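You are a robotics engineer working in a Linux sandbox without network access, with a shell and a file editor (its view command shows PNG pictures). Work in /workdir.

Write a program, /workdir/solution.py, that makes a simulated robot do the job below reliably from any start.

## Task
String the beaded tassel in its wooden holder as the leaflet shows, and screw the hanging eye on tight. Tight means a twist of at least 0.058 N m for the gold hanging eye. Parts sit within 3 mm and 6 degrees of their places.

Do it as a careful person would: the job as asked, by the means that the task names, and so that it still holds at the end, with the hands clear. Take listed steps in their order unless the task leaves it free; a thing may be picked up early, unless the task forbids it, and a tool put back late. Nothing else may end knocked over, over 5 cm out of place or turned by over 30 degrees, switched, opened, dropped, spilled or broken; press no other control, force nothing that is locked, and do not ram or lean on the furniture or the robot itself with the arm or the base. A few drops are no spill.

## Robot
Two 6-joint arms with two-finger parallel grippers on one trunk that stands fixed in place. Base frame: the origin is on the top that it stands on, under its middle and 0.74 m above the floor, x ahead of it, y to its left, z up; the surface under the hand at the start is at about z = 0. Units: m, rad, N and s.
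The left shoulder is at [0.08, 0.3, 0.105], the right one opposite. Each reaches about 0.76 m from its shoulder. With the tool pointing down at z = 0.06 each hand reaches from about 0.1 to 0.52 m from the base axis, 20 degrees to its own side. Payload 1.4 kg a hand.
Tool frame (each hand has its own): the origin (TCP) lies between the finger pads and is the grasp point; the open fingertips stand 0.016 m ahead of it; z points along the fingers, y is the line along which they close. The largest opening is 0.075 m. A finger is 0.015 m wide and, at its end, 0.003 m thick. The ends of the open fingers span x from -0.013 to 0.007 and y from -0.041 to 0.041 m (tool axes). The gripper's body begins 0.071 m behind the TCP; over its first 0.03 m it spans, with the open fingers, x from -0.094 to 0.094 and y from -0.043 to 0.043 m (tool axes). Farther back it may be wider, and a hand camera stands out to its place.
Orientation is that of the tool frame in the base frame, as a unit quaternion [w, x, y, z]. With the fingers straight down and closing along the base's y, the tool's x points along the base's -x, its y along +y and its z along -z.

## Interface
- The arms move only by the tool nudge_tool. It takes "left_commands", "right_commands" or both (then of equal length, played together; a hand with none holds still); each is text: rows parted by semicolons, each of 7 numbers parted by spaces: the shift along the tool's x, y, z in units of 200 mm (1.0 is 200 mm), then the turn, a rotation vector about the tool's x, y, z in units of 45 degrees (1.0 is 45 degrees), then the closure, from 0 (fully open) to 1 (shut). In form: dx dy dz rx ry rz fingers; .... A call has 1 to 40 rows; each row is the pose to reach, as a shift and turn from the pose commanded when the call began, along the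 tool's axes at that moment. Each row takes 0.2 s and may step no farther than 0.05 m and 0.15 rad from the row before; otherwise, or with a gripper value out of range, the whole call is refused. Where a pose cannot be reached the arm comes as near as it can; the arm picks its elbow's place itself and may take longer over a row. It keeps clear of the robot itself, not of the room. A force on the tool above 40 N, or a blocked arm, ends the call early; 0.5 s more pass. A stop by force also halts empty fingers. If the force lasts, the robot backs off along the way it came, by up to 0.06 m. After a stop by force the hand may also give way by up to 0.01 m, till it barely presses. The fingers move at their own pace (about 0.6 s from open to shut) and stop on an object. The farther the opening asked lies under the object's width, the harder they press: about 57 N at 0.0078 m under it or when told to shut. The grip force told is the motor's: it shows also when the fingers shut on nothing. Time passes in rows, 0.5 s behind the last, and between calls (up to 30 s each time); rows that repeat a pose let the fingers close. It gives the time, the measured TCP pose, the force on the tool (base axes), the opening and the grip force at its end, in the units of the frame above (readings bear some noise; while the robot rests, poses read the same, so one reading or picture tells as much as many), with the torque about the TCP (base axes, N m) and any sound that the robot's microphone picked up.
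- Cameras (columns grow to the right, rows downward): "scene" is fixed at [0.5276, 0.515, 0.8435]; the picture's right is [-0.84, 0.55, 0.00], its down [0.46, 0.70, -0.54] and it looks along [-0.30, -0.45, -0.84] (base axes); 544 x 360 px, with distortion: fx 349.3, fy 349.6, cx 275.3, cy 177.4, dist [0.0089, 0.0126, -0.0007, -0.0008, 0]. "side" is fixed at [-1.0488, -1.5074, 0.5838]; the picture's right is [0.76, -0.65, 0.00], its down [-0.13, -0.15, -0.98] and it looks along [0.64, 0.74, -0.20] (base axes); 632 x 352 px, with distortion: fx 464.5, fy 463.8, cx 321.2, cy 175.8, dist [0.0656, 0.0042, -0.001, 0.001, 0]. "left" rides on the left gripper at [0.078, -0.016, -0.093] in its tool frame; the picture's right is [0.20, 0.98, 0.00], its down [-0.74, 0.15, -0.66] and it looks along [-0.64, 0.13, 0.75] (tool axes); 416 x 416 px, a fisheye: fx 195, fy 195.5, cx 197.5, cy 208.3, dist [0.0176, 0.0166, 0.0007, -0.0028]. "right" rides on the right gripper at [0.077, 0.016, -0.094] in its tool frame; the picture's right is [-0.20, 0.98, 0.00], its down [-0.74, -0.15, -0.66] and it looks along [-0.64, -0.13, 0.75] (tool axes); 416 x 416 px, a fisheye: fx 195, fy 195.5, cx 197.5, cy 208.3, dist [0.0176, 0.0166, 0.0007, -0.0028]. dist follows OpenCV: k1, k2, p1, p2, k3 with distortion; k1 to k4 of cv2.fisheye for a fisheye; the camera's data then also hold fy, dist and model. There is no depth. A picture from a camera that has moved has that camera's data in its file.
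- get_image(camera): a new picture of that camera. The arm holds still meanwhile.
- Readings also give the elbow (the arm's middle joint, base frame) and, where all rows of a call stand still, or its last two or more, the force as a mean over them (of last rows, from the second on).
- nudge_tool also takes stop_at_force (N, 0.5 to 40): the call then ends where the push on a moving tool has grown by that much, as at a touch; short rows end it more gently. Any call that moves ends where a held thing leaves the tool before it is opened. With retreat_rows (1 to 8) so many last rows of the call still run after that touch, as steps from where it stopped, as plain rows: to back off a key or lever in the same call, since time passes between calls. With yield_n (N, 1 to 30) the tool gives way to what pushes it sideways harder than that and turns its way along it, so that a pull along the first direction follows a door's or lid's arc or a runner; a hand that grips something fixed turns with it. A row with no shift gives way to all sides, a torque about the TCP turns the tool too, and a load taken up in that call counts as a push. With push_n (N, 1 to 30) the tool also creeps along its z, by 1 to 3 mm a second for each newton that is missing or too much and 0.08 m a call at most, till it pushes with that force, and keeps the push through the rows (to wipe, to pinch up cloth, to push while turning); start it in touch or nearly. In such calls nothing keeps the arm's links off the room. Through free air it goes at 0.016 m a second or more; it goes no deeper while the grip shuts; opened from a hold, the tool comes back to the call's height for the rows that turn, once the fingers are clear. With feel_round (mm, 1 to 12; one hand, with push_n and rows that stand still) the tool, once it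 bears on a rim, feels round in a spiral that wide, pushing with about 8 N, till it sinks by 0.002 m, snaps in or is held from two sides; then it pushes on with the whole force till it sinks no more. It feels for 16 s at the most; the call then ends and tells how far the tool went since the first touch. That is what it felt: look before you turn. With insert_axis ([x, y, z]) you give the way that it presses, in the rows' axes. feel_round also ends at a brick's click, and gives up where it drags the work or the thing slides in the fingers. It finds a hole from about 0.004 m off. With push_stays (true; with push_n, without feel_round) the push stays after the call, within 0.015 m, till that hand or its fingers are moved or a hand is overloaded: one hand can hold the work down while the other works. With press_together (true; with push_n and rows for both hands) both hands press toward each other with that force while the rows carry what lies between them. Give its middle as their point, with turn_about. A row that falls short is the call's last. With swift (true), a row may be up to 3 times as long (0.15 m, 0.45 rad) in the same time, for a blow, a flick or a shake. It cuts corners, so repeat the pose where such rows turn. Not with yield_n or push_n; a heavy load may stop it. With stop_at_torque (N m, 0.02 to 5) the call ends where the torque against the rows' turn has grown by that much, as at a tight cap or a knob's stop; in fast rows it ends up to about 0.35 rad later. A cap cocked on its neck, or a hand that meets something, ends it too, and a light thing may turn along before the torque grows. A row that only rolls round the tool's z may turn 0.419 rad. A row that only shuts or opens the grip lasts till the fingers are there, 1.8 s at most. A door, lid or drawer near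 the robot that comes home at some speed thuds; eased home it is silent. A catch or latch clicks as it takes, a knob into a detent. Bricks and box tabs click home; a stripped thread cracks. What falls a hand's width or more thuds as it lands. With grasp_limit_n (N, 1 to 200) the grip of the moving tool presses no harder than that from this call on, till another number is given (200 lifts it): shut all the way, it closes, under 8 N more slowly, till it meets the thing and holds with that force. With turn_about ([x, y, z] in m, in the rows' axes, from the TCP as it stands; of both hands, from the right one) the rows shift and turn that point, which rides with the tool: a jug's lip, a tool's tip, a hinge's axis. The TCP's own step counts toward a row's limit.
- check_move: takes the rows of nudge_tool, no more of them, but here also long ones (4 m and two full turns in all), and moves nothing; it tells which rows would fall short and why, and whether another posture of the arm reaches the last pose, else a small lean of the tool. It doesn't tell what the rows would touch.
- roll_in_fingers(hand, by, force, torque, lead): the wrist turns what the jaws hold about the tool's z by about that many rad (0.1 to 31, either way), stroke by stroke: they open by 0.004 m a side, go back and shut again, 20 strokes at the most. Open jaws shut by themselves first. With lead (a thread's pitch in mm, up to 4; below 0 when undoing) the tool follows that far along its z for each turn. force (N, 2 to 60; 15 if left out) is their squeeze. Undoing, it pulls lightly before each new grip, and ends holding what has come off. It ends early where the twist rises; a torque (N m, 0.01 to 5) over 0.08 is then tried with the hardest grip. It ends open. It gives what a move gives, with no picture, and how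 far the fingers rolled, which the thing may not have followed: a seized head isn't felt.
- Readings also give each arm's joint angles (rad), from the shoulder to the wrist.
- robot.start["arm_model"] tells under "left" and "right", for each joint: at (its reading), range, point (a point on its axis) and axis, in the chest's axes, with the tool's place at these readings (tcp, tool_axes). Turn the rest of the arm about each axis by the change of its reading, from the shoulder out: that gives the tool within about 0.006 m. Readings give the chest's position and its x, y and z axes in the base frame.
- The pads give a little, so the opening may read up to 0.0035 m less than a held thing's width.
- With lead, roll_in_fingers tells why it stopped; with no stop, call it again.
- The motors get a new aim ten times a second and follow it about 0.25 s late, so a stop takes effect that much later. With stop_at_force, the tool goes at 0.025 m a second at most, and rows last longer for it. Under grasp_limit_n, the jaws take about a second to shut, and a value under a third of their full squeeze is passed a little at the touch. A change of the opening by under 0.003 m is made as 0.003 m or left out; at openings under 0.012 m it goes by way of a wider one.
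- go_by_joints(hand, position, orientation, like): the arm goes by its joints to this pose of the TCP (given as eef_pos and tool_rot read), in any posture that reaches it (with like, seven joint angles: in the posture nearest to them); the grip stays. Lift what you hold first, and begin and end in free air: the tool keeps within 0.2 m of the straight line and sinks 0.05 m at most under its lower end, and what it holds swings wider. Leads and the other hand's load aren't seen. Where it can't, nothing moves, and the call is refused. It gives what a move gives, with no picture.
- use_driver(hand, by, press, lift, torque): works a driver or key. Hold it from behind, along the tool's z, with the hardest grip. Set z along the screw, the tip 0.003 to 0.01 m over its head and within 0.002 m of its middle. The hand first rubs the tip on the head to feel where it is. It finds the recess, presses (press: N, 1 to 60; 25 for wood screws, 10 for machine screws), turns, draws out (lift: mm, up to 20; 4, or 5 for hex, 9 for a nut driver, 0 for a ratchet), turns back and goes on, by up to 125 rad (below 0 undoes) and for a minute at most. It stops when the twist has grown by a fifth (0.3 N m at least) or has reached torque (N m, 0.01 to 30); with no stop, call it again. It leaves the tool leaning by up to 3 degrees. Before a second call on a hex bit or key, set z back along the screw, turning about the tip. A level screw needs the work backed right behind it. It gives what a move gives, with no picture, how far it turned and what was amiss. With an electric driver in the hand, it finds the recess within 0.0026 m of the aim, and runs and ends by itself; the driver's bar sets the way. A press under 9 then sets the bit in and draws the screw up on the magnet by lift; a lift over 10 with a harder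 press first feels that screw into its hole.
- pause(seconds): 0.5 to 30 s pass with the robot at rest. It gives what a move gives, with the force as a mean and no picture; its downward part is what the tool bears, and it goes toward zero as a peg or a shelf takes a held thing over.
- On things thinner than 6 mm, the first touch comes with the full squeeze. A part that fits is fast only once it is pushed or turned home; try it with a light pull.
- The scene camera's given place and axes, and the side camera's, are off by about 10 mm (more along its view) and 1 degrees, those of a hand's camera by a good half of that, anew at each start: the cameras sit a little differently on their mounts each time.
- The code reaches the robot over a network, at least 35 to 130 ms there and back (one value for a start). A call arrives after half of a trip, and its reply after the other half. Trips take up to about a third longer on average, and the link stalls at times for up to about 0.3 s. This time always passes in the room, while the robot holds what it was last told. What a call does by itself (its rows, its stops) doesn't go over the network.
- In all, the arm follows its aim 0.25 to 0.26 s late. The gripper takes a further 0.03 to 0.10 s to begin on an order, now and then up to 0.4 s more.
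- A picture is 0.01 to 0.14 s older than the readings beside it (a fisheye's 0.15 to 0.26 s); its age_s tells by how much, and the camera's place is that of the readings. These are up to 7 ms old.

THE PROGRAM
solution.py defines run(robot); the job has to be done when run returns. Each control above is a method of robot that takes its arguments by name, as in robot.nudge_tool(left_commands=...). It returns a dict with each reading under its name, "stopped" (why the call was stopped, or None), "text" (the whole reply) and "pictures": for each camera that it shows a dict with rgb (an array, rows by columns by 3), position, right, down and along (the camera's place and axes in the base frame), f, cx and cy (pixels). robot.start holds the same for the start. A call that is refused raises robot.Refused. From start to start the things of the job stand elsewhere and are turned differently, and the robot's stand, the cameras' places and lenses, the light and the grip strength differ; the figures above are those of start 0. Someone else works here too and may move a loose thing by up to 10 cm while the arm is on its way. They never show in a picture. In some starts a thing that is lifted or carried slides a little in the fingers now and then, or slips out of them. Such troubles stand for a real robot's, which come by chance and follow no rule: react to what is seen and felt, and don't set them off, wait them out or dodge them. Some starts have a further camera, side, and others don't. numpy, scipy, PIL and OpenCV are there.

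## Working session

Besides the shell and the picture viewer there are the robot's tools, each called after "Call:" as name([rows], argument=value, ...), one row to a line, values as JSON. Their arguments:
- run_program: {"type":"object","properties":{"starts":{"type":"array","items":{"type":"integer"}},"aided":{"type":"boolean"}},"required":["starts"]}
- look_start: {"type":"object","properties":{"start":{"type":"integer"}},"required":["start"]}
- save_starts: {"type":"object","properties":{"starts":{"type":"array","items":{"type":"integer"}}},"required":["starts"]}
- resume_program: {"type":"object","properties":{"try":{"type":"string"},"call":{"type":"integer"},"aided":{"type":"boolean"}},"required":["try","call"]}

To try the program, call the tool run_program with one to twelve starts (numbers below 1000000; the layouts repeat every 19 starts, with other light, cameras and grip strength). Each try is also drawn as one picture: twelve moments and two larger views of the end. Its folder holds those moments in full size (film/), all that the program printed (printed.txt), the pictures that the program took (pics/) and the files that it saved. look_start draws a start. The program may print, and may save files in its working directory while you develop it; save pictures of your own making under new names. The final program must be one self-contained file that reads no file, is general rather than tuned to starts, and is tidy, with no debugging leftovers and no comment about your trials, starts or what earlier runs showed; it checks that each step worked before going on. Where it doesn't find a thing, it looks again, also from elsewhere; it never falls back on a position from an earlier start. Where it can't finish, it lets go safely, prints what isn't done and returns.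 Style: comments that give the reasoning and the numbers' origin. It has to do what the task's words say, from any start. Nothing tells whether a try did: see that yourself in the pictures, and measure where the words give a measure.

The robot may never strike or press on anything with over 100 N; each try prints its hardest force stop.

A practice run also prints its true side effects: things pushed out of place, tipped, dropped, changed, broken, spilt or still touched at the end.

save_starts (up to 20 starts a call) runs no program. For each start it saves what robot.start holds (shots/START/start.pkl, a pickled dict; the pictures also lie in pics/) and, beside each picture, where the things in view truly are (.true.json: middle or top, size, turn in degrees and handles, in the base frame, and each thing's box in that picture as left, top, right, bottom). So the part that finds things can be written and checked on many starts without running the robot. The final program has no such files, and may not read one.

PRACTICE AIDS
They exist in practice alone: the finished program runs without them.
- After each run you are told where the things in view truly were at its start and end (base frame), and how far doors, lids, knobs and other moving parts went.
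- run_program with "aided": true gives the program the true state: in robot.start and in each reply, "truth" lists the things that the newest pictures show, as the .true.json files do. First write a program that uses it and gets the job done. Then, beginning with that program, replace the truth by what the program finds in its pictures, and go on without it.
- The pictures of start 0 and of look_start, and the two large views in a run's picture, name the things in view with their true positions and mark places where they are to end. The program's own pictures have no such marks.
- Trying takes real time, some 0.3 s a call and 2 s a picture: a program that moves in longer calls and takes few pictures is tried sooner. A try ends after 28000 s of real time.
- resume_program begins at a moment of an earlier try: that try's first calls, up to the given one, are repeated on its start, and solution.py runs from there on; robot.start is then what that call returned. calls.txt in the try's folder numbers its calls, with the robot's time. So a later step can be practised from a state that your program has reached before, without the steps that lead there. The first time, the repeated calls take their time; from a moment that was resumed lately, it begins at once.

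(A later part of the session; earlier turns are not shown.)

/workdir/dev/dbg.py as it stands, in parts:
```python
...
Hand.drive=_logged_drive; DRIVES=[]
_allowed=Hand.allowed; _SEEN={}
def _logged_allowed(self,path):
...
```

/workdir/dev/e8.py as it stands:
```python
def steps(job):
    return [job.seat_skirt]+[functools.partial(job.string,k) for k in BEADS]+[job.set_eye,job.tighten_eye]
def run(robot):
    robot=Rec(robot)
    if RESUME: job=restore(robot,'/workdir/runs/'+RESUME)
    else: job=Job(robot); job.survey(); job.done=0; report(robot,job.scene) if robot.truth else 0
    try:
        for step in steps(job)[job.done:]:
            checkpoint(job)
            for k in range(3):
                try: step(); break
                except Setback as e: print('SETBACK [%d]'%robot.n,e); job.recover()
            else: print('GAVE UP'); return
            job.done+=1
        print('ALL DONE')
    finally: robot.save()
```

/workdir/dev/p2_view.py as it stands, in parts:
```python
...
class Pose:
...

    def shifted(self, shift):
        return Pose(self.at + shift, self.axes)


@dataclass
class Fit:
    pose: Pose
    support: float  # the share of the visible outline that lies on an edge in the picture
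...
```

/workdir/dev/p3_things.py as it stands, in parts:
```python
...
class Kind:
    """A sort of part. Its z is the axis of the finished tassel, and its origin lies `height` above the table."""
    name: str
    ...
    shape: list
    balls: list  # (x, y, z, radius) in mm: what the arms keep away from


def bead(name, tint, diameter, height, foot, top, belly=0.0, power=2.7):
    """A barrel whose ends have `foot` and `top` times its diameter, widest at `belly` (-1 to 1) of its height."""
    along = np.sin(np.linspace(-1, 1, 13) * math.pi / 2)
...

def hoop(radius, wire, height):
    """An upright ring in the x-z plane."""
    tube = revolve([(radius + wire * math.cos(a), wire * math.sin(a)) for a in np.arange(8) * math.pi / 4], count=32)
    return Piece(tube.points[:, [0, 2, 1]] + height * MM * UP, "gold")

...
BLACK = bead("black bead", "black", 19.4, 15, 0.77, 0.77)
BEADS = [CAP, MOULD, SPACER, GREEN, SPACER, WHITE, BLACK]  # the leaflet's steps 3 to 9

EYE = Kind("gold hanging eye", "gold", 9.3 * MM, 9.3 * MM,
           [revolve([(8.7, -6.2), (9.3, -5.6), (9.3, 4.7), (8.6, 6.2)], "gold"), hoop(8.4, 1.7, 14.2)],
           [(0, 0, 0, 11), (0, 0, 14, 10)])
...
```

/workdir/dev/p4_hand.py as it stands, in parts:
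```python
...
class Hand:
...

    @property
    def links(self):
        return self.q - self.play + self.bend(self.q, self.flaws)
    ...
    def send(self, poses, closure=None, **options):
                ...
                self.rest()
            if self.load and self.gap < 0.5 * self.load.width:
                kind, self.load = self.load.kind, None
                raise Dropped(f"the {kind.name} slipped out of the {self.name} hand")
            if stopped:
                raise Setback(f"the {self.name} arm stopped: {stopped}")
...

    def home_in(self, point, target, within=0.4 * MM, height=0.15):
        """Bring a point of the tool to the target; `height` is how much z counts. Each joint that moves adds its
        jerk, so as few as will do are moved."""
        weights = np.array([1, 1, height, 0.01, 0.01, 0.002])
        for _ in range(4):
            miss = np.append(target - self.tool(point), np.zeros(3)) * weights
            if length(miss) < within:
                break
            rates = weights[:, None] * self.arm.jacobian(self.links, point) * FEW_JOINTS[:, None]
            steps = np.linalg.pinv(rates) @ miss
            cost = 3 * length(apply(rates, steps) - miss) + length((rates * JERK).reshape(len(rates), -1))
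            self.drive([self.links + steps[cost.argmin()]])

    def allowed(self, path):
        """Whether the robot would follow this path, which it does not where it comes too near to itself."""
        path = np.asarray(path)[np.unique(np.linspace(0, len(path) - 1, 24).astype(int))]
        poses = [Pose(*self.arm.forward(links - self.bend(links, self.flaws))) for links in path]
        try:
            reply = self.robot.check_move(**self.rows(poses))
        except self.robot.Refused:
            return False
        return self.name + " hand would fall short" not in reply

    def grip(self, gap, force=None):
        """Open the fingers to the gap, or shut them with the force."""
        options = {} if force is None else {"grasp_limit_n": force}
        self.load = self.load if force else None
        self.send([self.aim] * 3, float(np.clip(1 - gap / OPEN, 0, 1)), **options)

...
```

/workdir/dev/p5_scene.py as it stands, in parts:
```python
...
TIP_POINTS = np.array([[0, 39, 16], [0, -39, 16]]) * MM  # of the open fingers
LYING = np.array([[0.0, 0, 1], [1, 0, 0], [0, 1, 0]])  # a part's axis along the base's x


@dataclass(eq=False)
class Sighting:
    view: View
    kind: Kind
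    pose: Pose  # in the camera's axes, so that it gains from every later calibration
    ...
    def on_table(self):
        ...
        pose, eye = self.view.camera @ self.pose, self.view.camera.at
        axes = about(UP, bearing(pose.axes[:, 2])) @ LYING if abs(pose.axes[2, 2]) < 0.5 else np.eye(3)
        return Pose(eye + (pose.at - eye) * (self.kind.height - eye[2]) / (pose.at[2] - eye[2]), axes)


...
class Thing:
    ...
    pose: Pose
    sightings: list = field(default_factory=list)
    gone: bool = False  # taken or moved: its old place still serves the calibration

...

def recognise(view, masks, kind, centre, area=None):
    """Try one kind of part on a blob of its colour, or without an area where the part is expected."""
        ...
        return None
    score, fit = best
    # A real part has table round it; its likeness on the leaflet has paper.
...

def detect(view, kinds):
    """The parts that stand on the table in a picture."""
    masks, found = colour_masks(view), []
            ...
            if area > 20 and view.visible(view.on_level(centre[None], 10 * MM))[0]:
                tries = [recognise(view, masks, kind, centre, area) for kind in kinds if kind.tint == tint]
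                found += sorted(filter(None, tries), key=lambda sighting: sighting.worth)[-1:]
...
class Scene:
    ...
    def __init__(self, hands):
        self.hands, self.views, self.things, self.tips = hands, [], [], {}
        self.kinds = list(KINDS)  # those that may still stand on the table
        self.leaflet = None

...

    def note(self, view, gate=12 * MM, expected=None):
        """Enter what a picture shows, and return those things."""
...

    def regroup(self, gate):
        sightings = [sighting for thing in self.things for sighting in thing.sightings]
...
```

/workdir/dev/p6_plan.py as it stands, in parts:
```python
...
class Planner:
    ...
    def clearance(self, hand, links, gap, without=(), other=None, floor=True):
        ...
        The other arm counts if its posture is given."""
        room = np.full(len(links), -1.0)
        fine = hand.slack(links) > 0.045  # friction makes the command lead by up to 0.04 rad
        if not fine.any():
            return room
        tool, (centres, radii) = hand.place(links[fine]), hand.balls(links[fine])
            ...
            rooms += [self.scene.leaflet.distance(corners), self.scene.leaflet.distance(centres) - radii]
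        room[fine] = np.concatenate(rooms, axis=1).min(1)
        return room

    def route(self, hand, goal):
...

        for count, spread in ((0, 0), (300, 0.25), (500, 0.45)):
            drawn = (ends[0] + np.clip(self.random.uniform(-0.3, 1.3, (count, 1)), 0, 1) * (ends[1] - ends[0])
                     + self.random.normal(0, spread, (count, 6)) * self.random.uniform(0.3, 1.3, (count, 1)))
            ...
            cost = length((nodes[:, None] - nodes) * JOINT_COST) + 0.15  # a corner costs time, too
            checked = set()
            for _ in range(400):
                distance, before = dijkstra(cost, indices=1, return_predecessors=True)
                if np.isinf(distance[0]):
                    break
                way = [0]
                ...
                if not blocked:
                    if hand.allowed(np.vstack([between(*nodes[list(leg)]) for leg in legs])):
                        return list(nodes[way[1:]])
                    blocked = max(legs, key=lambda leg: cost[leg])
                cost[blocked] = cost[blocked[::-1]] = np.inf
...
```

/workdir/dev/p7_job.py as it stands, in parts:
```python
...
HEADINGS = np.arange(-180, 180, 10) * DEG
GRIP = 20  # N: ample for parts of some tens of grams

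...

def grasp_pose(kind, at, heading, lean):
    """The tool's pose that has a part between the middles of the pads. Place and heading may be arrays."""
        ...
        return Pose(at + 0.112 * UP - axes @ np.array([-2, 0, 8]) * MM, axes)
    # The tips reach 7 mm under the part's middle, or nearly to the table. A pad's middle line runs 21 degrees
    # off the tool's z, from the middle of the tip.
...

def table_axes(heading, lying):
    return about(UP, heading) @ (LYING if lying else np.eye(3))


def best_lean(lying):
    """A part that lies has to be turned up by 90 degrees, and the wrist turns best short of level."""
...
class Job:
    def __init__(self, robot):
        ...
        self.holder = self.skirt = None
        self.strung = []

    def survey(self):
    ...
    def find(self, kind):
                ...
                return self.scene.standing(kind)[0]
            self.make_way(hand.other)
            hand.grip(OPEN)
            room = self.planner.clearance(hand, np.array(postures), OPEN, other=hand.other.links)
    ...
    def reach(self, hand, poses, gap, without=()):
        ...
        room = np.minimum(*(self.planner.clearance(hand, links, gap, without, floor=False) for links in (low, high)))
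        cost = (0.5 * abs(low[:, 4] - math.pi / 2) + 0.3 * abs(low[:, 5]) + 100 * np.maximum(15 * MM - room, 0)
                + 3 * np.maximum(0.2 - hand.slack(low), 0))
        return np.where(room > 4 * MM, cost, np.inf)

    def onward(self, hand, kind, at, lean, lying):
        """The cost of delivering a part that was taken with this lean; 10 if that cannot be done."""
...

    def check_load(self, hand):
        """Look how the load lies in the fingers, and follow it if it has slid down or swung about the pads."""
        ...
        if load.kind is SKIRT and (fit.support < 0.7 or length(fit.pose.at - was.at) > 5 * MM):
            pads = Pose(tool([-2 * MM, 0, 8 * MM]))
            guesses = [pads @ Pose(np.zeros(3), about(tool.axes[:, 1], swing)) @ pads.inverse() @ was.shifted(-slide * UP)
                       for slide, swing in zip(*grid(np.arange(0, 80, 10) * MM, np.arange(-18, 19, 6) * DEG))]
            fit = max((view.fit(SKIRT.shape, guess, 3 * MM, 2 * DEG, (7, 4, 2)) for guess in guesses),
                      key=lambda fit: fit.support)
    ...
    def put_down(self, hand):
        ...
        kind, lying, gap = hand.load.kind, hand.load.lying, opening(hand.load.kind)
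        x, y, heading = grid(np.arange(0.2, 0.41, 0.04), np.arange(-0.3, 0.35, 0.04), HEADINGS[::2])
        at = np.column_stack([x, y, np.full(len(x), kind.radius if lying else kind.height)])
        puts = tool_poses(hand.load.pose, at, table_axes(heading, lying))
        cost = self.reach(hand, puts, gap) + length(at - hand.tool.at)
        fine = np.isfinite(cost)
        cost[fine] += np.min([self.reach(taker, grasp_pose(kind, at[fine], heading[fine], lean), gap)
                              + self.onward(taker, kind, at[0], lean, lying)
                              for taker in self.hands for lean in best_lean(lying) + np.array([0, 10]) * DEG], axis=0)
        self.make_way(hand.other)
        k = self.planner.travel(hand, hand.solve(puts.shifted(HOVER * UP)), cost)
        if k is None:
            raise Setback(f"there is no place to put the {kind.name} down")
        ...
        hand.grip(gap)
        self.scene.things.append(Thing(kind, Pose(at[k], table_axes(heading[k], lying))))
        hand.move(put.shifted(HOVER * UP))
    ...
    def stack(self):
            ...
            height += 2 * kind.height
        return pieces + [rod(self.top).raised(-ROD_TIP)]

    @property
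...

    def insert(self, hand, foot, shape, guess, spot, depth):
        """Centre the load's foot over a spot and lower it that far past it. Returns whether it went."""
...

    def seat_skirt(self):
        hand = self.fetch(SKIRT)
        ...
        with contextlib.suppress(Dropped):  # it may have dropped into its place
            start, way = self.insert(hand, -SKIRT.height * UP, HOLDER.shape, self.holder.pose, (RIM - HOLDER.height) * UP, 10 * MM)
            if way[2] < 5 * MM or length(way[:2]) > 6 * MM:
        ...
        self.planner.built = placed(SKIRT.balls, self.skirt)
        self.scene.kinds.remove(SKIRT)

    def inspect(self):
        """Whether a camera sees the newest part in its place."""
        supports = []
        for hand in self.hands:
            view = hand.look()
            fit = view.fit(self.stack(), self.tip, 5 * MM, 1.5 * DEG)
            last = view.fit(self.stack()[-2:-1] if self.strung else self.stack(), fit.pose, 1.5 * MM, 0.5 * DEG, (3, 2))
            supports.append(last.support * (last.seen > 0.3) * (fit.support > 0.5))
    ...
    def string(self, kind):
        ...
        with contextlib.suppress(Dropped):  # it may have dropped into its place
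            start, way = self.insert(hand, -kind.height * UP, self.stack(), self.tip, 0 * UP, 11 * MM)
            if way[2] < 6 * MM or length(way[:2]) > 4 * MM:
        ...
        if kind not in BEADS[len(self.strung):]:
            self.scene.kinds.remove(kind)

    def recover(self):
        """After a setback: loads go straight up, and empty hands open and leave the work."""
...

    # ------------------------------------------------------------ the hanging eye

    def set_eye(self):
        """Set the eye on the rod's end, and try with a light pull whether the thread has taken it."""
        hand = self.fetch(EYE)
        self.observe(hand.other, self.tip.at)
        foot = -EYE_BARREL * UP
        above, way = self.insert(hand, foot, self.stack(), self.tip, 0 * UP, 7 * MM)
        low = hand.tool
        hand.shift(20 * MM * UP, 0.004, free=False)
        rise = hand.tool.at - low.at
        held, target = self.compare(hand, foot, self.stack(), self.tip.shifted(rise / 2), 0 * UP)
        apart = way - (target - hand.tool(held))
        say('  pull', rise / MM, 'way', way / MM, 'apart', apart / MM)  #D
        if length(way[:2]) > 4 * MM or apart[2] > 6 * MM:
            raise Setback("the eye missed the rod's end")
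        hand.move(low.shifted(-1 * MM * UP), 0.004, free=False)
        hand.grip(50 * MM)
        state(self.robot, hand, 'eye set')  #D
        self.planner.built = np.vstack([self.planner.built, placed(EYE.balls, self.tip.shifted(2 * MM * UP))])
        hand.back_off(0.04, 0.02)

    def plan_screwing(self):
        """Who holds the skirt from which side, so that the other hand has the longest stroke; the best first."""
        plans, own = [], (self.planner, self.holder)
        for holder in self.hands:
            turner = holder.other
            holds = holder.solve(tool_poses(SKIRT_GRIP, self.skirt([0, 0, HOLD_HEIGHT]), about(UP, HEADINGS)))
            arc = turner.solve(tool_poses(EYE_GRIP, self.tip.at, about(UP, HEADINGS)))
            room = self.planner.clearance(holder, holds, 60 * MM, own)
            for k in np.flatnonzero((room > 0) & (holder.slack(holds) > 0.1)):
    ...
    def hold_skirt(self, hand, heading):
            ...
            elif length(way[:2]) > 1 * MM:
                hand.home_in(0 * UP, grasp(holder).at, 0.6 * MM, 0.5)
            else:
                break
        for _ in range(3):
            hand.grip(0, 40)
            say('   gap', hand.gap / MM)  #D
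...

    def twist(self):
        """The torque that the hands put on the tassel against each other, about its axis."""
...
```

```bash
cd /workdir/dev; cat > /tmp/e.py <<'EOF'
from ed import *
# ---- things
f='p3_things.py'
sub(f,'''"""A sort of part. Its z is the axis of the finished tassel, and its origin lies `height` above the table."""''',
'''"""A sort of part. Its z is the tassel's axis. Its origin is `height` above its foot, `radius` from its side."""''')
sub(f,'''    balls: list  # (x, y, z, radius) in mm: what the arms keep away from
''','''    balls: list  # (x, y, z, radius) in mm: what the arms keep away from

    def rise(self, lying):
        return self.radius if lying else self.height
''')
sub(f,'EYE = Kind("gold hanging eye", "gold", 9.3 * MM, 9.3 * MM,','EYE_RING = 14.2 * MM * UP  # the middle of the ring, from that of the knurled barrel\nEYE = Kind("gold hanging eye", "gold", 9.3 * MM, 6.2 * MM,')
sub(f,'hoop(8.4, 1.7, 14.2)]','hoop(8.4, 1.7, EYE_RING)]')
sub(f,'def hoop(radius, wire, height):','def hoop(radius, wire, middle):')
sub(f,'+ height * MM * UP, "gold")','+ middle, "gold")')
# ---- hand
f='p4_hand.py'
cut(f,'    def home_in(self','    def grip(self','''    def home_in(self, point, target, within=0.4 * MM, height=0.15):
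        """Bring a point of the tool to the target's place, and keep the tool near the target's axes. `height` is
        how much z counts. Each joint that moves adds its jerk, so as few as will do are moved."""
        weights = np.array([1, 1, height, 0.02, 0.02, 0.004])
        for _ in range(4):
            miss = np.append(target.at - self.tool(point), turn_vector(target.axes @ self.tool.axes.T)) * weights
            if length(miss[:3]) < within:
                break
            rates = weights[:, None] * self.arm.jacobian(self.links, point) * FEW_JOINTS[:, None]
            steps = np.linalg.pinv(rates) @ miss
            cost = 3 * length(apply(rates, steps) - miss) + length((rates * JERK).reshape(len(rates), -1))
            self.drive([self.links + steps[cost.argmin()]])

    def objection(self, path):
        """Why the robot would not follow this path, as where it comes too near to itself; empty if it would."""
        path = np.asarray(path)[np.unique(np.linspace(0, len(path) - 1, 24).astype(int))]
        poses = [Pose(*self.arm.forward(links - self.bend(links, self.flaws))) for links in path]
        try:
            reply = self.robot.check_move(**self.rows(poses))
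        except self.robot.Refused as refusal:
            return f"refused: {refusal}"
        return reply["text"] if self.name + " hand would fall short" in reply else ""

    def accepts(self, links):
        """Whether the robot would take this posture by any way."""
        return "no clear posture" not in self.objection(np.linspace(self.links, links, 12))

''')
sub(f,'''            if self.load and self.gap < 0.5 * self.load.width:
                kind, self.load = self.load.kind, None
                raise Dropped(f"the {kind.name} slipped out of the {self.name} hand")
''','''            if self.load and (self.gap < 0.5 * self.load.width or "left the tool" in str(stopped)):
                kind, self.load = self.load.kind, None
                raise Dropped(f"the {kind.name} slipped out of the {self.name} hand")
''')
# ---- scene
f='p5_scene.py'
sub(f,'''        axes = about(UP, bearing(pose.axes[:, 2])) @ LYING if abs(pose.axes[2, 2]) < 0.5 else np.eye(3)
        return Pose(eye + (pose.at - eye) * (self.kind.height - eye[2]) / (pose.at[2] - eye[2]), axes)
''','''        at = eye + (pose.at - eye) * (self.kind.rise(pose.lying) - eye[2]) / (pose.at[2] - eye[2])
        return Pose(at, table_axes(bearing(pose.axes[:, 2]), True) if pose.lying else np.eye(3))
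''')
sub(f,'''LYING = np.array([[0.0, 0, 1], [1, 0, 0], [0, 1, 0]])  # a part's axis along the base's x

''','''LYING = np.array([[0.0, 0, 1], [1, 0, 0], [0, 1, 0]])  # a part's axis along the base's x


def table_axes(heading, lying):
    return about(UP, heading) @ (LYING if lying else np.eye(3))

''')
cut(f,'''    sightings: list = field(default_factory=list)
''','''    @property
    def worth''','''    certain: bool = True  # whether it is known to stand or to lie as its pose says
    gone: bool = False  # taken or moved: its old place still serves the calibration
    sightings: list = field(default_factory=list)

''')
sub('p2_view.py','''    def shifted(self, shift):
        return Pose(self.at + shift, self.axes)
''','''    def shifted(self, shift):
        return Pose(self.at + shift, self.axes)

    @property
    def lying(self):
        return abs(self.axes[2, 2]) < 0.5
''')
cut(f,'def recognise(','    score, fit = best','''def guesses(view, kind, centre, lying):
    """Poses from which to fit a part that stands, or lies, with its blob at this pixel."""
    at = view.on_level(centre, kind.rise(lying))
    if not on_bench(at) or length(at - view.camera.at) > 0.6:
        return []
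    step = 22.5 if kind is SKIRT else 45
    yaws = np.arange(0, 360 if lying else 180 if kind is HOLDER else 1, step) * DEG
    offset = 0.35 * EYE_RING if kind is EYE else 0 * UP  # from the origin to the middle of the blob
    return [Pose(at - axes @ offset, axes) for axes in table_axes(yaws, lying)]


def recognise(view, masks, kind, attitudes, centre, area=None):
    """Try one kind of part on a blob of its colour, or without an area where the part is expected."""
    best = None
    for guess in itertools.chain(*(guesses(view, kind, centre, lying) for lying in attitudes)):
        body = guess(np.concatenate([piece.points for piece in kind.shape if piece.tint == kind.tint]))
        full = cv2.contourArea(cv2.convexHull(np.float32(view.project(body))))
        if area and not (0.2 if kind is WHITE else 0.35) < area / max(full, 1) < 1.6:  # white is grey in its shade
            continue
        reach, distance = float(np.clip(round(0.25 * math.sqrt(full)), 3, 12)), length(guess.at - view.camera.at)
        tilt = np.array([1.5, 1.5, 20] if kind is HOLDER else [3, 3, 20] if guess.lying else [1.5] * 3) * DEG
        fit = view.fit(kind.shape, guess, 0.08 * distance, tilt, (reach, (reach + 2) // 2, 2, 2))
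        # By its apparent size it has to be about as far off as the table is.
        score = fit.support - 1.5 * abs(math.log(length(fit.pose.at - view.camera.at) / distance))
        if kind is EYE:  # its outline is much the same either way round, but the ring has a hole
            barrel, hole = view.sample(view.image, view.project(fit.pose([0 * UP, 1.1 * EYE_RING]))) @ TINTS["gold"]
            score *= hole < barrel
        if fit.seen > 0.6 and score > 0.55 and (best is None or score > best[0]):
            best = score, fit, full
    if best is None:
        return None
''')
sub(f,'    score, fit = best','    score, fit, full = best')
sub(f,'''def detect(view, kinds):
    """The parts that stand on the table in a picture."""''','''def detect(view, kinds):
    """The parts on the table in a picture. `kinds` tells of each whether it may stand (False) or lie (True)."""''')
sub(f,'tries = [recognise(view, masks, kind, centre, area) for kind in kinds if kind.tint == tint]','tries = [recognise(view, masks, kind, kinds[kind], centre, area) for kind in kinds if kind.tint == tint]')
sub(f,'''        self.kinds = list(KINDS)  # those that may still stand on the table
''','''        self.kinds = {kind: [kind is EYE] for kind in KINDS}  # those still on the table; only the eye comes lying
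''')
cut(f,'    def note(self','    def regroup(','''    def tumbled(self, kind):
        """From now on a part of this kind may turn up on its side as well as on its foot."""
        self.kinds[kind] = [False, True]

    def note(self, view, gate=12 * MM, expected=None):
        """Enter what a picture shows, and return those things."""
        self.views.append(view)
        kinds = dict(self.kinds)
        if expected and expected.certain:
            kinds[expected.kind] = [expected.pose.lying]
        things = [self.enter(sighting, gate) for sighting in detect(view, kinds)]
        if expected and expected not in things:  # in the gripper's shadow its colour may not stand out
            kind = expected.kind
            sighting = recognise(view, colour_masks(view), kind, kinds[kind], view.project(expected.pose.at))
            things += [self.enter(sighting, gate)] if sighting else []
        return things

    def enter(self, sighting, gate):
        pose = sighting.on_table()
        gate += 0.02 * length(sighting.pose.at)
        same = [thing for thing in self.standing(sighting.kind) if length(thing.pose.at - pose.at) < gate]
        if not same:
            same = [Thing(sighting.kind, pose, len(self.kinds[sighting.kind]) == 1)]
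            self.things.append(same[0])
        same[0].sightings.append(sighting)
        return same[0]

''')
# ---- planner
f='p6_plan.py'
sub(f,'''        room = np.full(len(links), -1.0)
        fine = hand.slack(links) > 0.045  # friction makes the command lead by up to 0.04 rad
''','''        room = np.full(len(links), -1.0)
        slack = hand.slack(links) - 0.045  # friction makes the command lead by up to 0.04 rad
        fine = slack > -0.2
''')
sub(f,'''        room[fine] = np.concatenate(rooms, axis=1).min(1)
''','''        rooms.append(np.where(slack < 0, 0.1 * slack, np.inf)[fine, None])  # graded, so that the way out shows
        room[fine] = np.concatenate(rooms, axis=1).min(1)
''')
sub(f,'''        for count, spread in ((0, 0), (300, 0.25), (500, 0.45)):
''','''        if not hand.accepts(goal):
            return None
        for count, spread in ((0, 0), (300, 0.25), (500, 0.45)):
''')
sub(f,'''            checked = set()
            for _ in range(400):
                distance, before = dijkstra(cost, indices=1, return_predecessors=True)
                if np.isinf(distance[0]):
''','''            checked, objections = set(), 0
            for _ in range(400):
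                distance, before = dijkstra(cost, indices=1, return_predecessors=True)
                if np.isinf(distance[0]) or objections > 10:
''')
sub(f,'''                    if hand.allowed(np.vstack([between(*nodes[list(leg)]) for leg in legs])):
                        return list(nodes[way[1:]])
''','''                    if not hand.objection(np.vstack([between(*nodes[list(leg)]) for leg in legs])):
                        return list(nodes[way[1:]])
                    objections += 1
''')
# ---- job
f='p7_job.py'
cut(f,'def grasp_pose(','    # The tips reach','''def grasp_pose(kind, pose, heading, lean):
    """The tool's pose that has a part between the middles of the pads. The poses and headings may be arrays."""
    at, axes = pose.at, tool_axes(heading, lean)
    if kind is SKIRT:  # by its rod, clear of the head
        return Pose(at + 72 * MM * pose.axes[..., 2] - axes @ ROD_GRIP, axes)
''')
sub(f,'''def table_axes(heading, lying):
    return about(UP, heading) @ (LYING if lying else np.eye(3))


''','')
sub(f,'''GRIP = 20 ''','''ROD_GRIP = np.array([-2, 0, 8]) * MM  # the middle of the pads
GRIP = 20 ''')
sub(f,'''        cost = (0.5 * abs(low[:, 4] - math.pi / 2) + 0.3 * abs(low[:, 5]) + 100 * np.maximum(15 * MM - room, 0)
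                + 3 * np.maximum(0.2 - hand.slack(low), 0))''','''        cost = (0.5 * abs(low[:, 4] - math.pi / 2) + 0.3 * abs(low[:, 5]) + 100 * np.maximum(15 * MM - room, 0)
                + 4 * np.maximum(0.2 - np.minimum(hand.slack(low), hand.slack(high)), 0))''')
cut(f,'    def onward(self','    def check_load(self','''    def onward(self, hand, kind, lean, lying):
        """The cost of delivering a part that was taken with this lean; 10 if that cannot be done."""
        pose = Pose(kind.rise(lying) * UP, table_axes(0.0, lying))
        load = grasp_pose(kind, pose, 0.0, lean).inverse() @ pose
        return min(self.deliveries(hand, kind, load, opening(kind))[0].min(), 10)

    def grasps(self, thing):
        """Ways to take a part, the best first: (cost, hand, heading, lean). From 10 on, it cannot be delivered so.
        Where it is not known how the part rests, the best way is that which lets the camera look straight down."""
        found, kind, lying = [], thing.kind, thing.pose.lying
        along = lying and (thing.certain or kind not in BEADS)
        headings = bearing(thing.pose.axes[:, 2]) + np.array([0, math.pi]) if along else HEADINGS
        for hand, lean in itertools.product(self.hands, np.arange(-25, 46, 5) * DEG):
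            cost = self.reach(hand, grasp_pose(kind, thing.pose, headings, lean), opening(kind), [thing])
            if np.isinf(cost).all():
                continue
            if thing.certain or kind not in BEADS:
                onward = np.full(len(cost), self.onward(hand, kind, lean, lying))
                if lying and kind not in EITHER_WAY:
                    onward[1] = 10  # its top has to point away from the camera
                cost += onward + abs(lean - best_lean(lying))
            else:
                cost += 4 * abs(lean + 15 * DEG)
            found += [(cost[k], hand, headings[k], lean) for k in np.flatnonzero(np.isfinite(cost))]
        return sorted(found, key=lambda grasp: grasp[0])

    def hover(self, thing, shunned):
        """Bring the best hand above a part. Returns the hand with its heading and lean. Failed ones join `shunned`."""
        tries = 0
        for cost, hand, heading, lean in self.grasps(thing):
            if tries == 8 or any(other is hand and abs(wrap(there - heading)) + abs(leaned - lean) < 12 * DEG
                                 for other, there, leaned in shunned):
                continue
            self.make_way(hand.other)
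            low = grasp_pose(thing.kind, thing.pose, heading, lean)
            # Beside an arm's foot the robot declines some postures. The command leads the hand by 8 mm or so.
            foot = min((each.arm.base - low.at for each in self.hands), key=length) * (1, 1, 0)
            if hand.accepts(hand.solve(low.shifted(8 * MM * unit(foot)))):
                say(thing.kind.name, hand.name, 'cost %.2f heading %.0f lean %.0f' % (cost, heading / DEG, lean / DEG), thing.pose.at / MM, 'lying' * int(thing.pose.lying), '?' * int(not thing.certain))  #D
                hand.grip(opening(thing.kind))
                if self.planner.travel(hand, [hand.solve(low.shifted(HOVER * UP))]) is not None:
                    return hand, heading, lean
                tries += 1
            shunned.append((hand, heading, lean))
        thing.gone = thing.worth < 1  # a doubtful sighting in an awkward place is likely to be something else
        raise Setback(f"there is no way to the {thing.kind.name}")

    def pick(self, kind):
        """Take a part from the table, and return the hand that has it."""
        shunned = []
        for _ in range(8):
            thing = self.find(kind)
            hand, heading, lean = self.hover(thing, shunned)
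            if thing not in self.watch(hand, thing):
                say('  not seen', thing.worth)  #D
                thing.gone, shunned = True, []
                continue
            seen = thing.sightings[-1].on_table()
            turned = seen.lying and seen.axes[:, 2] @ thing.pose.axes[:, 2] < 0.8 and kind not in EITHER_WAY
            if turned or not thing.certain:
                say('  examined', 'lying %.0f' % (bearing(seen.axes[:, 2]) / DEG) if seen.lying else 'upright', thing.sightings[-1].worth, tr(self.robot, kind, seen.at))  #D
                thing.pose, thing.certain, shunned = seen, True, []
                continue
            if seen.lying:
                heading += wrap(2 * (bearing(seen.axes[:, 2]) - heading)) / 2
            if kind in EITHER_WAY or not seen.lying:
                seen.axes = table_axes(heading, seen.lying)
            if self.take(hand, thing, seen, grasp_pose(kind, seen, heading, lean)):
                return hand
            shunned.append((hand, heading, lean))
        raise Setback(f"the {kind.name} could not be taken")

    def take(self, hand, thing, seen, goal):
        """Go down round a part, close the fingers and lift it. Returns whether they have it."""
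        kind = thing.kind
        if self.planner.clearance(hand, hand.solve(goal)[None], hand.gap, [thing], floor=False)[0] < 0:
            say('  crowded')  #D
            return False  # the last picture has shown something new beside it
        hand.move(goal.shifted(7 * MM * UP))
        hand.home_in(0 * UP, goal, 1 * MM)  # on the table the fingertips would stick
        miss = hand.move(goal, 0.003, free=False)
        if length(miss) < 7 * MM:
            hand.grip(0, 200 if kind is SKIRT else GRIP)  # the skirt would swing about a light pinch on its rod
        thing.gone = True
        width = 3 * MM if kind is SKIRT else 2 * kind.radius
        say('  seen-map', (seen.at - thing.pose.at) / MM, 'miss', miss / MM, hand.force, 'gap', hand.gap / MM)  #D
        if abs(hand.gap - width) > min(0.5 * width, 3.5 * MM):
            hand.grip(opening(kind))
            hand.shift(HOVER * UP)
            self.scene.tumbled(kind)
            self.watch(hand)
            return False
        hand.load = Load(kind, hand.tool.inverse() @ seen, seen.lying, hand.gap)
        hand.shift((60 * MM if kind is SKIRT else HOVER) * UP)
        self.check_load(hand)
        return True

''')
sub(f,"pads = Pose(tool([-2 * MM, 0, 8 * MM]))","pads = Pose(tool(ROD_GRIP))")
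sub(f,"was.shifted(-slide * UP)","was.shifted(-slide * was.axes[:, 2])")
sub(f,"guesses = [pads","poses = [pads"); sub(f,"for guess in guesses),","for guess in poses),")
cut(f,'        x, y, heading = grid(np.arange(0.2, 0.41','        self.make_way(hand.other)\n        k = self','''        x, y, heading = grid(np.arange(0.2, 0.41, 0.04), np.arange(-0.3, 0.35, 0.04), HEADINGS[::2])
        at, axes = np.column_stack([x, y, np.full(len(x), kind.rise(lying))]), table_axes(heading, lying)
        puts = tool_poses(hand.load.pose, at, axes)
        cost = self.reach(hand, puts, gap) + length(at - hand.tool.at)
        fine = np.isfinite(cost)
        if fine.any():
            places = Pose(at[fine], axes[fine])
            cost[fine] += np.min([self.reach(taker, grasp_pose(kind, places, heading[fine], lean), gap)
                                  + self.onward(taker, kind, lean, lying) for taker in self.hands
                                  for lean in best_lean(lying) + np.array([0, 10]) * DEG], axis=0)
''')
sub(f,"self.scene.things.append(Thing(kind, Pose(at[k], table_axes(heading[k], lying))))","self.scene.things.append(Thing(kind, Pose(at[k], axes[k])))")
sub('p3_things.py',"BEADS = [CAP, MOULD, SPACER, GREEN, SPACER, WHITE, BLACK]  # the leaflet's steps 3 to 9\n","BEADS = [CAP, MOULD, SPACER, GREEN, SPACER, WHITE, BLACK]  # the leaflet's steps 3 to 9\nEITHER_WAY = BEADS[1:]  # these are the same at both ends\n")
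cut(f,'    def insert(self','    def seat_skirt(self','''    def insert(self, hand, shape, guess, spot, standoff, depth):
        """Centre the load's foot at the standoff above a spot, and lower it by the depth past it.
        Returns where the spot is then from the foot."""
        foot, height, axes = -hand.load.kind.height * UP, None, hand.tool.axes
        for attempt in range(6):
            held, target = self.compare(hand, foot, shape, guess, spot)
            # Only the first pictures, from higher up, show the spot's height well.
            height = target[2] = target[2] if height is None else height
            goal = Pose(target + standoff * UP, axes)
            way = goal.at - hand.tool(held)
            if length(way[:2]) < 0.9 * MM and attempt:
                break
            if abs(way[2]) > 3 * MM or length(way[:2]) > 3 * MM:
                hand.move(goal.shifted(-axes @ held), 0.004)
            hand.home_in(held, goal)
        short = hand.shift((height - depth - hand.tool(held)[2]) * UP, 0.002, free=False)
        held, target = self.compare(hand, foot, shape, guess, spot)
        way = target - hand.tool(held)
        say('   inserted', short / MM, hand.force, way / MM)  #D
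        return way

''')
sub(f,"start, way = self.insert(hand, -SKIRT.height * UP, HOLDER.shape, self.holder.pose, (RIM - HOLDER.height) * UP, 10 * MM)","way = self.insert(hand, HOLDER.shape, self.holder.pose, (RIM - HOLDER.height) * UP, 13 * MM, 11 * MM)")
sub(f,"start, way = self.insert(hand, -kind.height * UP, self.stack(), self.tip, 0 * UP, 11 * MM)","way = self.insert(hand, self.stack(), self.tip, 0 * UP, 7 * MM, 11 * MM)")
sub(f,"        self.scene.kinds.remove(SKIRT)","        del self.scene.kinds[SKIRT]")
sub(f,"            self.scene.kinds.remove(kind)","            del self.scene.kinds[kind]")
sub(f,'''        return pieces + [rod(self.top).raised(-ROD_TIP)]
''','''        # The eye's barrel goes from 3 mm above the tip to 2 mm under it as it is screwed on.
        return pieces + [EYE.shape[0].raised(0.5 * MM) if self.eye_on else rod(self.top).raised(-ROD_TIP)]
''')
sub(f,"        self.strung = []\n","        self.strung, self.eye_on = [], False\n")
sub(f,"last = view.fit(self.stack()[-2:-1] if self.strung else self.stack(), fit.pose, 1.5 * MM, 0.5 * DEG, (3, 2))","last = view.fit(newest, fit.pose, 1.5 * MM, 0.5 * DEG, (4, 3, 2))")
sub(f,"        supports = []\n","        supports, newest = [], [self.stack()[-2 if self.strung and not self.eye_on else -1]]\n")
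cut(f,'    def recover(self','    # ------------------------------------------------------------ the hanging eye','''    def recover(self, kind):
        """After a setback a load goes straight up. Empty hands open, rise and look what has become of the part."""
        if kind and not any(hand.load for hand in self.hands):
            self.scene.tumbled(kind)
        for hand in self.hands:
            with contextlib.suppress(Setback):
                if not hand.load:
                    hand.grip(OPEN)
                if length(hand.links - PARK) > 0.2:
                    hand.shift(25 * MM * UP)
                    if not hand.load:
                        self.watch(hand)

''')
cut(f,'    def set_eye(self','    def plan_screwing(self','''    def set_eye(self):
        """Set the eye on the rod's end, and try with a light pull whether the thread has taken it."""
        hand = self.fetch(EYE)
        self.observe(hand.other, self.tip.at)
        missed = False
        with contextlib.suppress(Setback):  # in doubt it is let go here: a caught eye would drag the tassel along
            way = self.insert(hand, self.stack(), self.tip, 0 * UP, 8 * MM, 7 * MM)
            low = hand.tool
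            hand.shift(20 * MM * UP, 0.004, free=False)
            rise = hand.tool.at - low.at
            held, target = self.compare(hand, -EYE.height * UP, self.stack(), self.tip.shifted(rise / 2), 0 * UP)
            missed = (way - target + hand.tool(held))[2] > 6 * MM
            say('  pull', rise / MM, 'way', way / MM, 'then', (target - hand.tool(held)) / MM)  #D
            if not missed:
                hand.move(low.shifted(-1 * MM * UP), 0.004, free=False)
        if missed:
            raise Setback("the eye missed the rod's end")
        hand.grip(50 * MM)
        state(self.robot, hand, 'eye set')  #D
        hand.back_off(0.04, 0.02)
        self.eye_on = True
        if not self.inspect():
            self.eye_on = False
            raise Setback("the eye is not on the rod")
        self.planner.built = np.vstack([self.planner.built, placed(EYE.balls, self.tip.shifted(2 * MM * UP))])
        del self.scene.kinds[EYE]

''')
sub(f,"hand.home_in(0 * UP, grasp(holder).at, 0.6 * MM, 0.5)","hand.home_in(0 * UP, grasp(holder), 0.6 * MM, 0.5)")
cut(f,'        for _ in range(3):\n            hand.grip(0, 40)','    def twist(self):','''        if length(way) < 6 * MM:
            hand.grip(0, 40)
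        say('   gap', hand.gap / MM)  #D
        if 23 * MM < hand.gap < 35 * MM:
            return True
        hand.grip(60 * MM)
        hand.back_off(0.045, 0.02)
        return False

''')
sub(f,"hand.home_in(0 * UP, stroke.pose(start, EYE_RISE).at, 0.8 * MM, 0.7)","hand.home_in(0 * UP, stroke.pose(start, EYE_RISE), 0.8 * MM, 0.7)")
sub(f,"EYE_BARREL = 6.2 * MM  # half its height\n","")
sub(f,"EYE_GRIP = Pose(np.array([0.5, 0, 11])","EYE_GRIP = Pose(np.array([0.5, 0, 9])")
sub(f,"HOLD_HEIGHT = 6 * MM","HOLD_HEIGHT = 12 * MM")
sub(f,"SKIRT_GRIP = Pose(np.array([0, 0, 15]) * MM, tool_axes(0.0, 66 * DEG).T)","SKIRT_GRIP = Pose(np.array([-1, 0, 8]) * MM, tool_axes(math.pi, -60 * DEG).T)")
sub(f,"        self.marks, self.tops = np.linspace(start, end, 3), np.tile(tip, (3, 1))\n","        self.marks, self.tops, self.guesses = np.linspace(start, end, 3), np.tile(tip, (3, 1)), np.tile(tip, (3, 1))\n")
sub(f,"fit = self.hand.look().fit(stack, Pose(self.tops[mark]), 5 * MM, 2 * DEG)","fit = self.hand.look().fit(stack, Pose(self.guesses[mark]), 5 * MM, 2 * DEG)")
sub(f,'''                self.tops[mark:] = self.tops[mark - 1]
''','''                self.tops[mark:] = self.guesses[mark:] = self.tops[mark - 1]
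''')
sub(f,'''        self.turn(self.end, self.start, rise)
''','''        self.guesses = self.tops.copy()
        self.turn(self.end, self.start, rise)
''')
sub(f,"        hand.move(stroke.pose(start, EYE_RISE))\n","        stroke.guesses = stroke.tops.copy()\n        hand.move(stroke.pose(start, EYE_RISE))\n")
cut('dbg.py','_allowed=Hand.allowed',None,'''_objection=Hand.objection; _SEEN={}
def _logged_objection(self,path):
    import re
    t=_objection(self,path)
    if t:
        key=re.sub(r'[\\d.,\\- ]+','',t); _SEEN[key]=_SEEN.get(key,0)+1
        if _SEEN[key]<2: say('    [%d] OBJECTION'%self.robot.n,t.replace('\\n',' | ')[:300])
    return t
Hand.objection=_logged_objection
''')
open('e8.py','w').write('''def steps(job):
    return [(SKIRT,job.seat_skirt)]+[(k,functools.partial(job.string,k)) for k in BEADS]+[(EYE,job.set_eye),(None,job.tighten_eye)]
def run(robot):
    robot=Rec(robot)
    if RESUME: job=restore(robot,'/workdir/runs/'+RESUME)
    else: job=Job(robot); job.survey(); job.done=0; report(robot,job.scene) if robot.truth else 0
    try:
        for kind,step in steps(job)[job.done:]:
            checkpoint(job)
            for k in range(5):
                try: step(); break
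                except Setback as e: print('SETBACK [%d]'%robot.n,str(e)[:90]); job.recover(kind)
            else: print('GAVE UP'); return
            job.done+=1
        print('ALL DONE')
    finally: robot.save()
''')
EOF
cp -r /workdir/dev /workdir/dev_ctx5a; PYTHONPATH=. python3 /tmp/e.py && grep -n "thing.lying\|\.allowed\|EYE_BARREL\|kinds.remove" p*.py; ./dev.sh && echo ok; grep -n "stop.*replace\|'STOP\|STOP" dbg.py | cut -c1-120
```

```text
ok
14:                if r.get('stopped'): print('   [%d] STOP'%s.n,r['stopped'][:200])
```

```bash
cd /workdir; ls; ls dev; wc -l dev/p*.py dev/e8.py dev/dbg.py dev/ex.py solution.py; cat dev/dev.sh
```

```text
__pycache__
dev
dev_ctx3
dev_ctx5a
pics
runs
shots
solution.py
start0
v
base0.py
cam.py
dbg.py
dev.sh
dv.py
e1.py
e2.py
e3.py
e4.py
e5.py
e6.py
e7.py
e8.py
e9.py
ed.py
ex.py
kin.py
lg.sh
mk.sh
obs_005_start10.pkl
obs_005_start29.pkl
obs_005_start48.pkl
p1_geom.py
p2_view.py
p3_things.py
p4_hand.py
p5_scene.py
p6_plan.py
p7_job.py
shapefit.py
t_a.py
t_b.py
t_c.py
t_cal.py
t_col.py
t_d.py
t_e.py
t_f.py
t_fing.py
t_g.py
t_h.py
t_holder.py
t_i.py
t_j.py
t_k.py
t_k2.py
t_kin.py
t_kp.py
t_obs.py
t_pose.py
t_survey.py
vis0.py
   135 dev/p1_geom.py
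   252 dev/p2_view.py
    67 dev/p3_things.py
   254 dev/p4_hand.py
   239 dev/p5_scene.py
   116 dev/p6_plan.py
   634 dev/p7_job.py
    16 dev/e8.py
    71 dev/dbg.py
     4 dev/ex.py
  1789 solution.py
  3577 total
#!/bin/bash
# dev build; optional arg: state file (TRY/state_N.pkl)
cd /workdir/dev; echo "RESUME='$1'" > /tmp/res.py; ./mk.sh p[1-7]_*.py dbg.py ex.py /tmp/res.py ${2:-e8.py}
```

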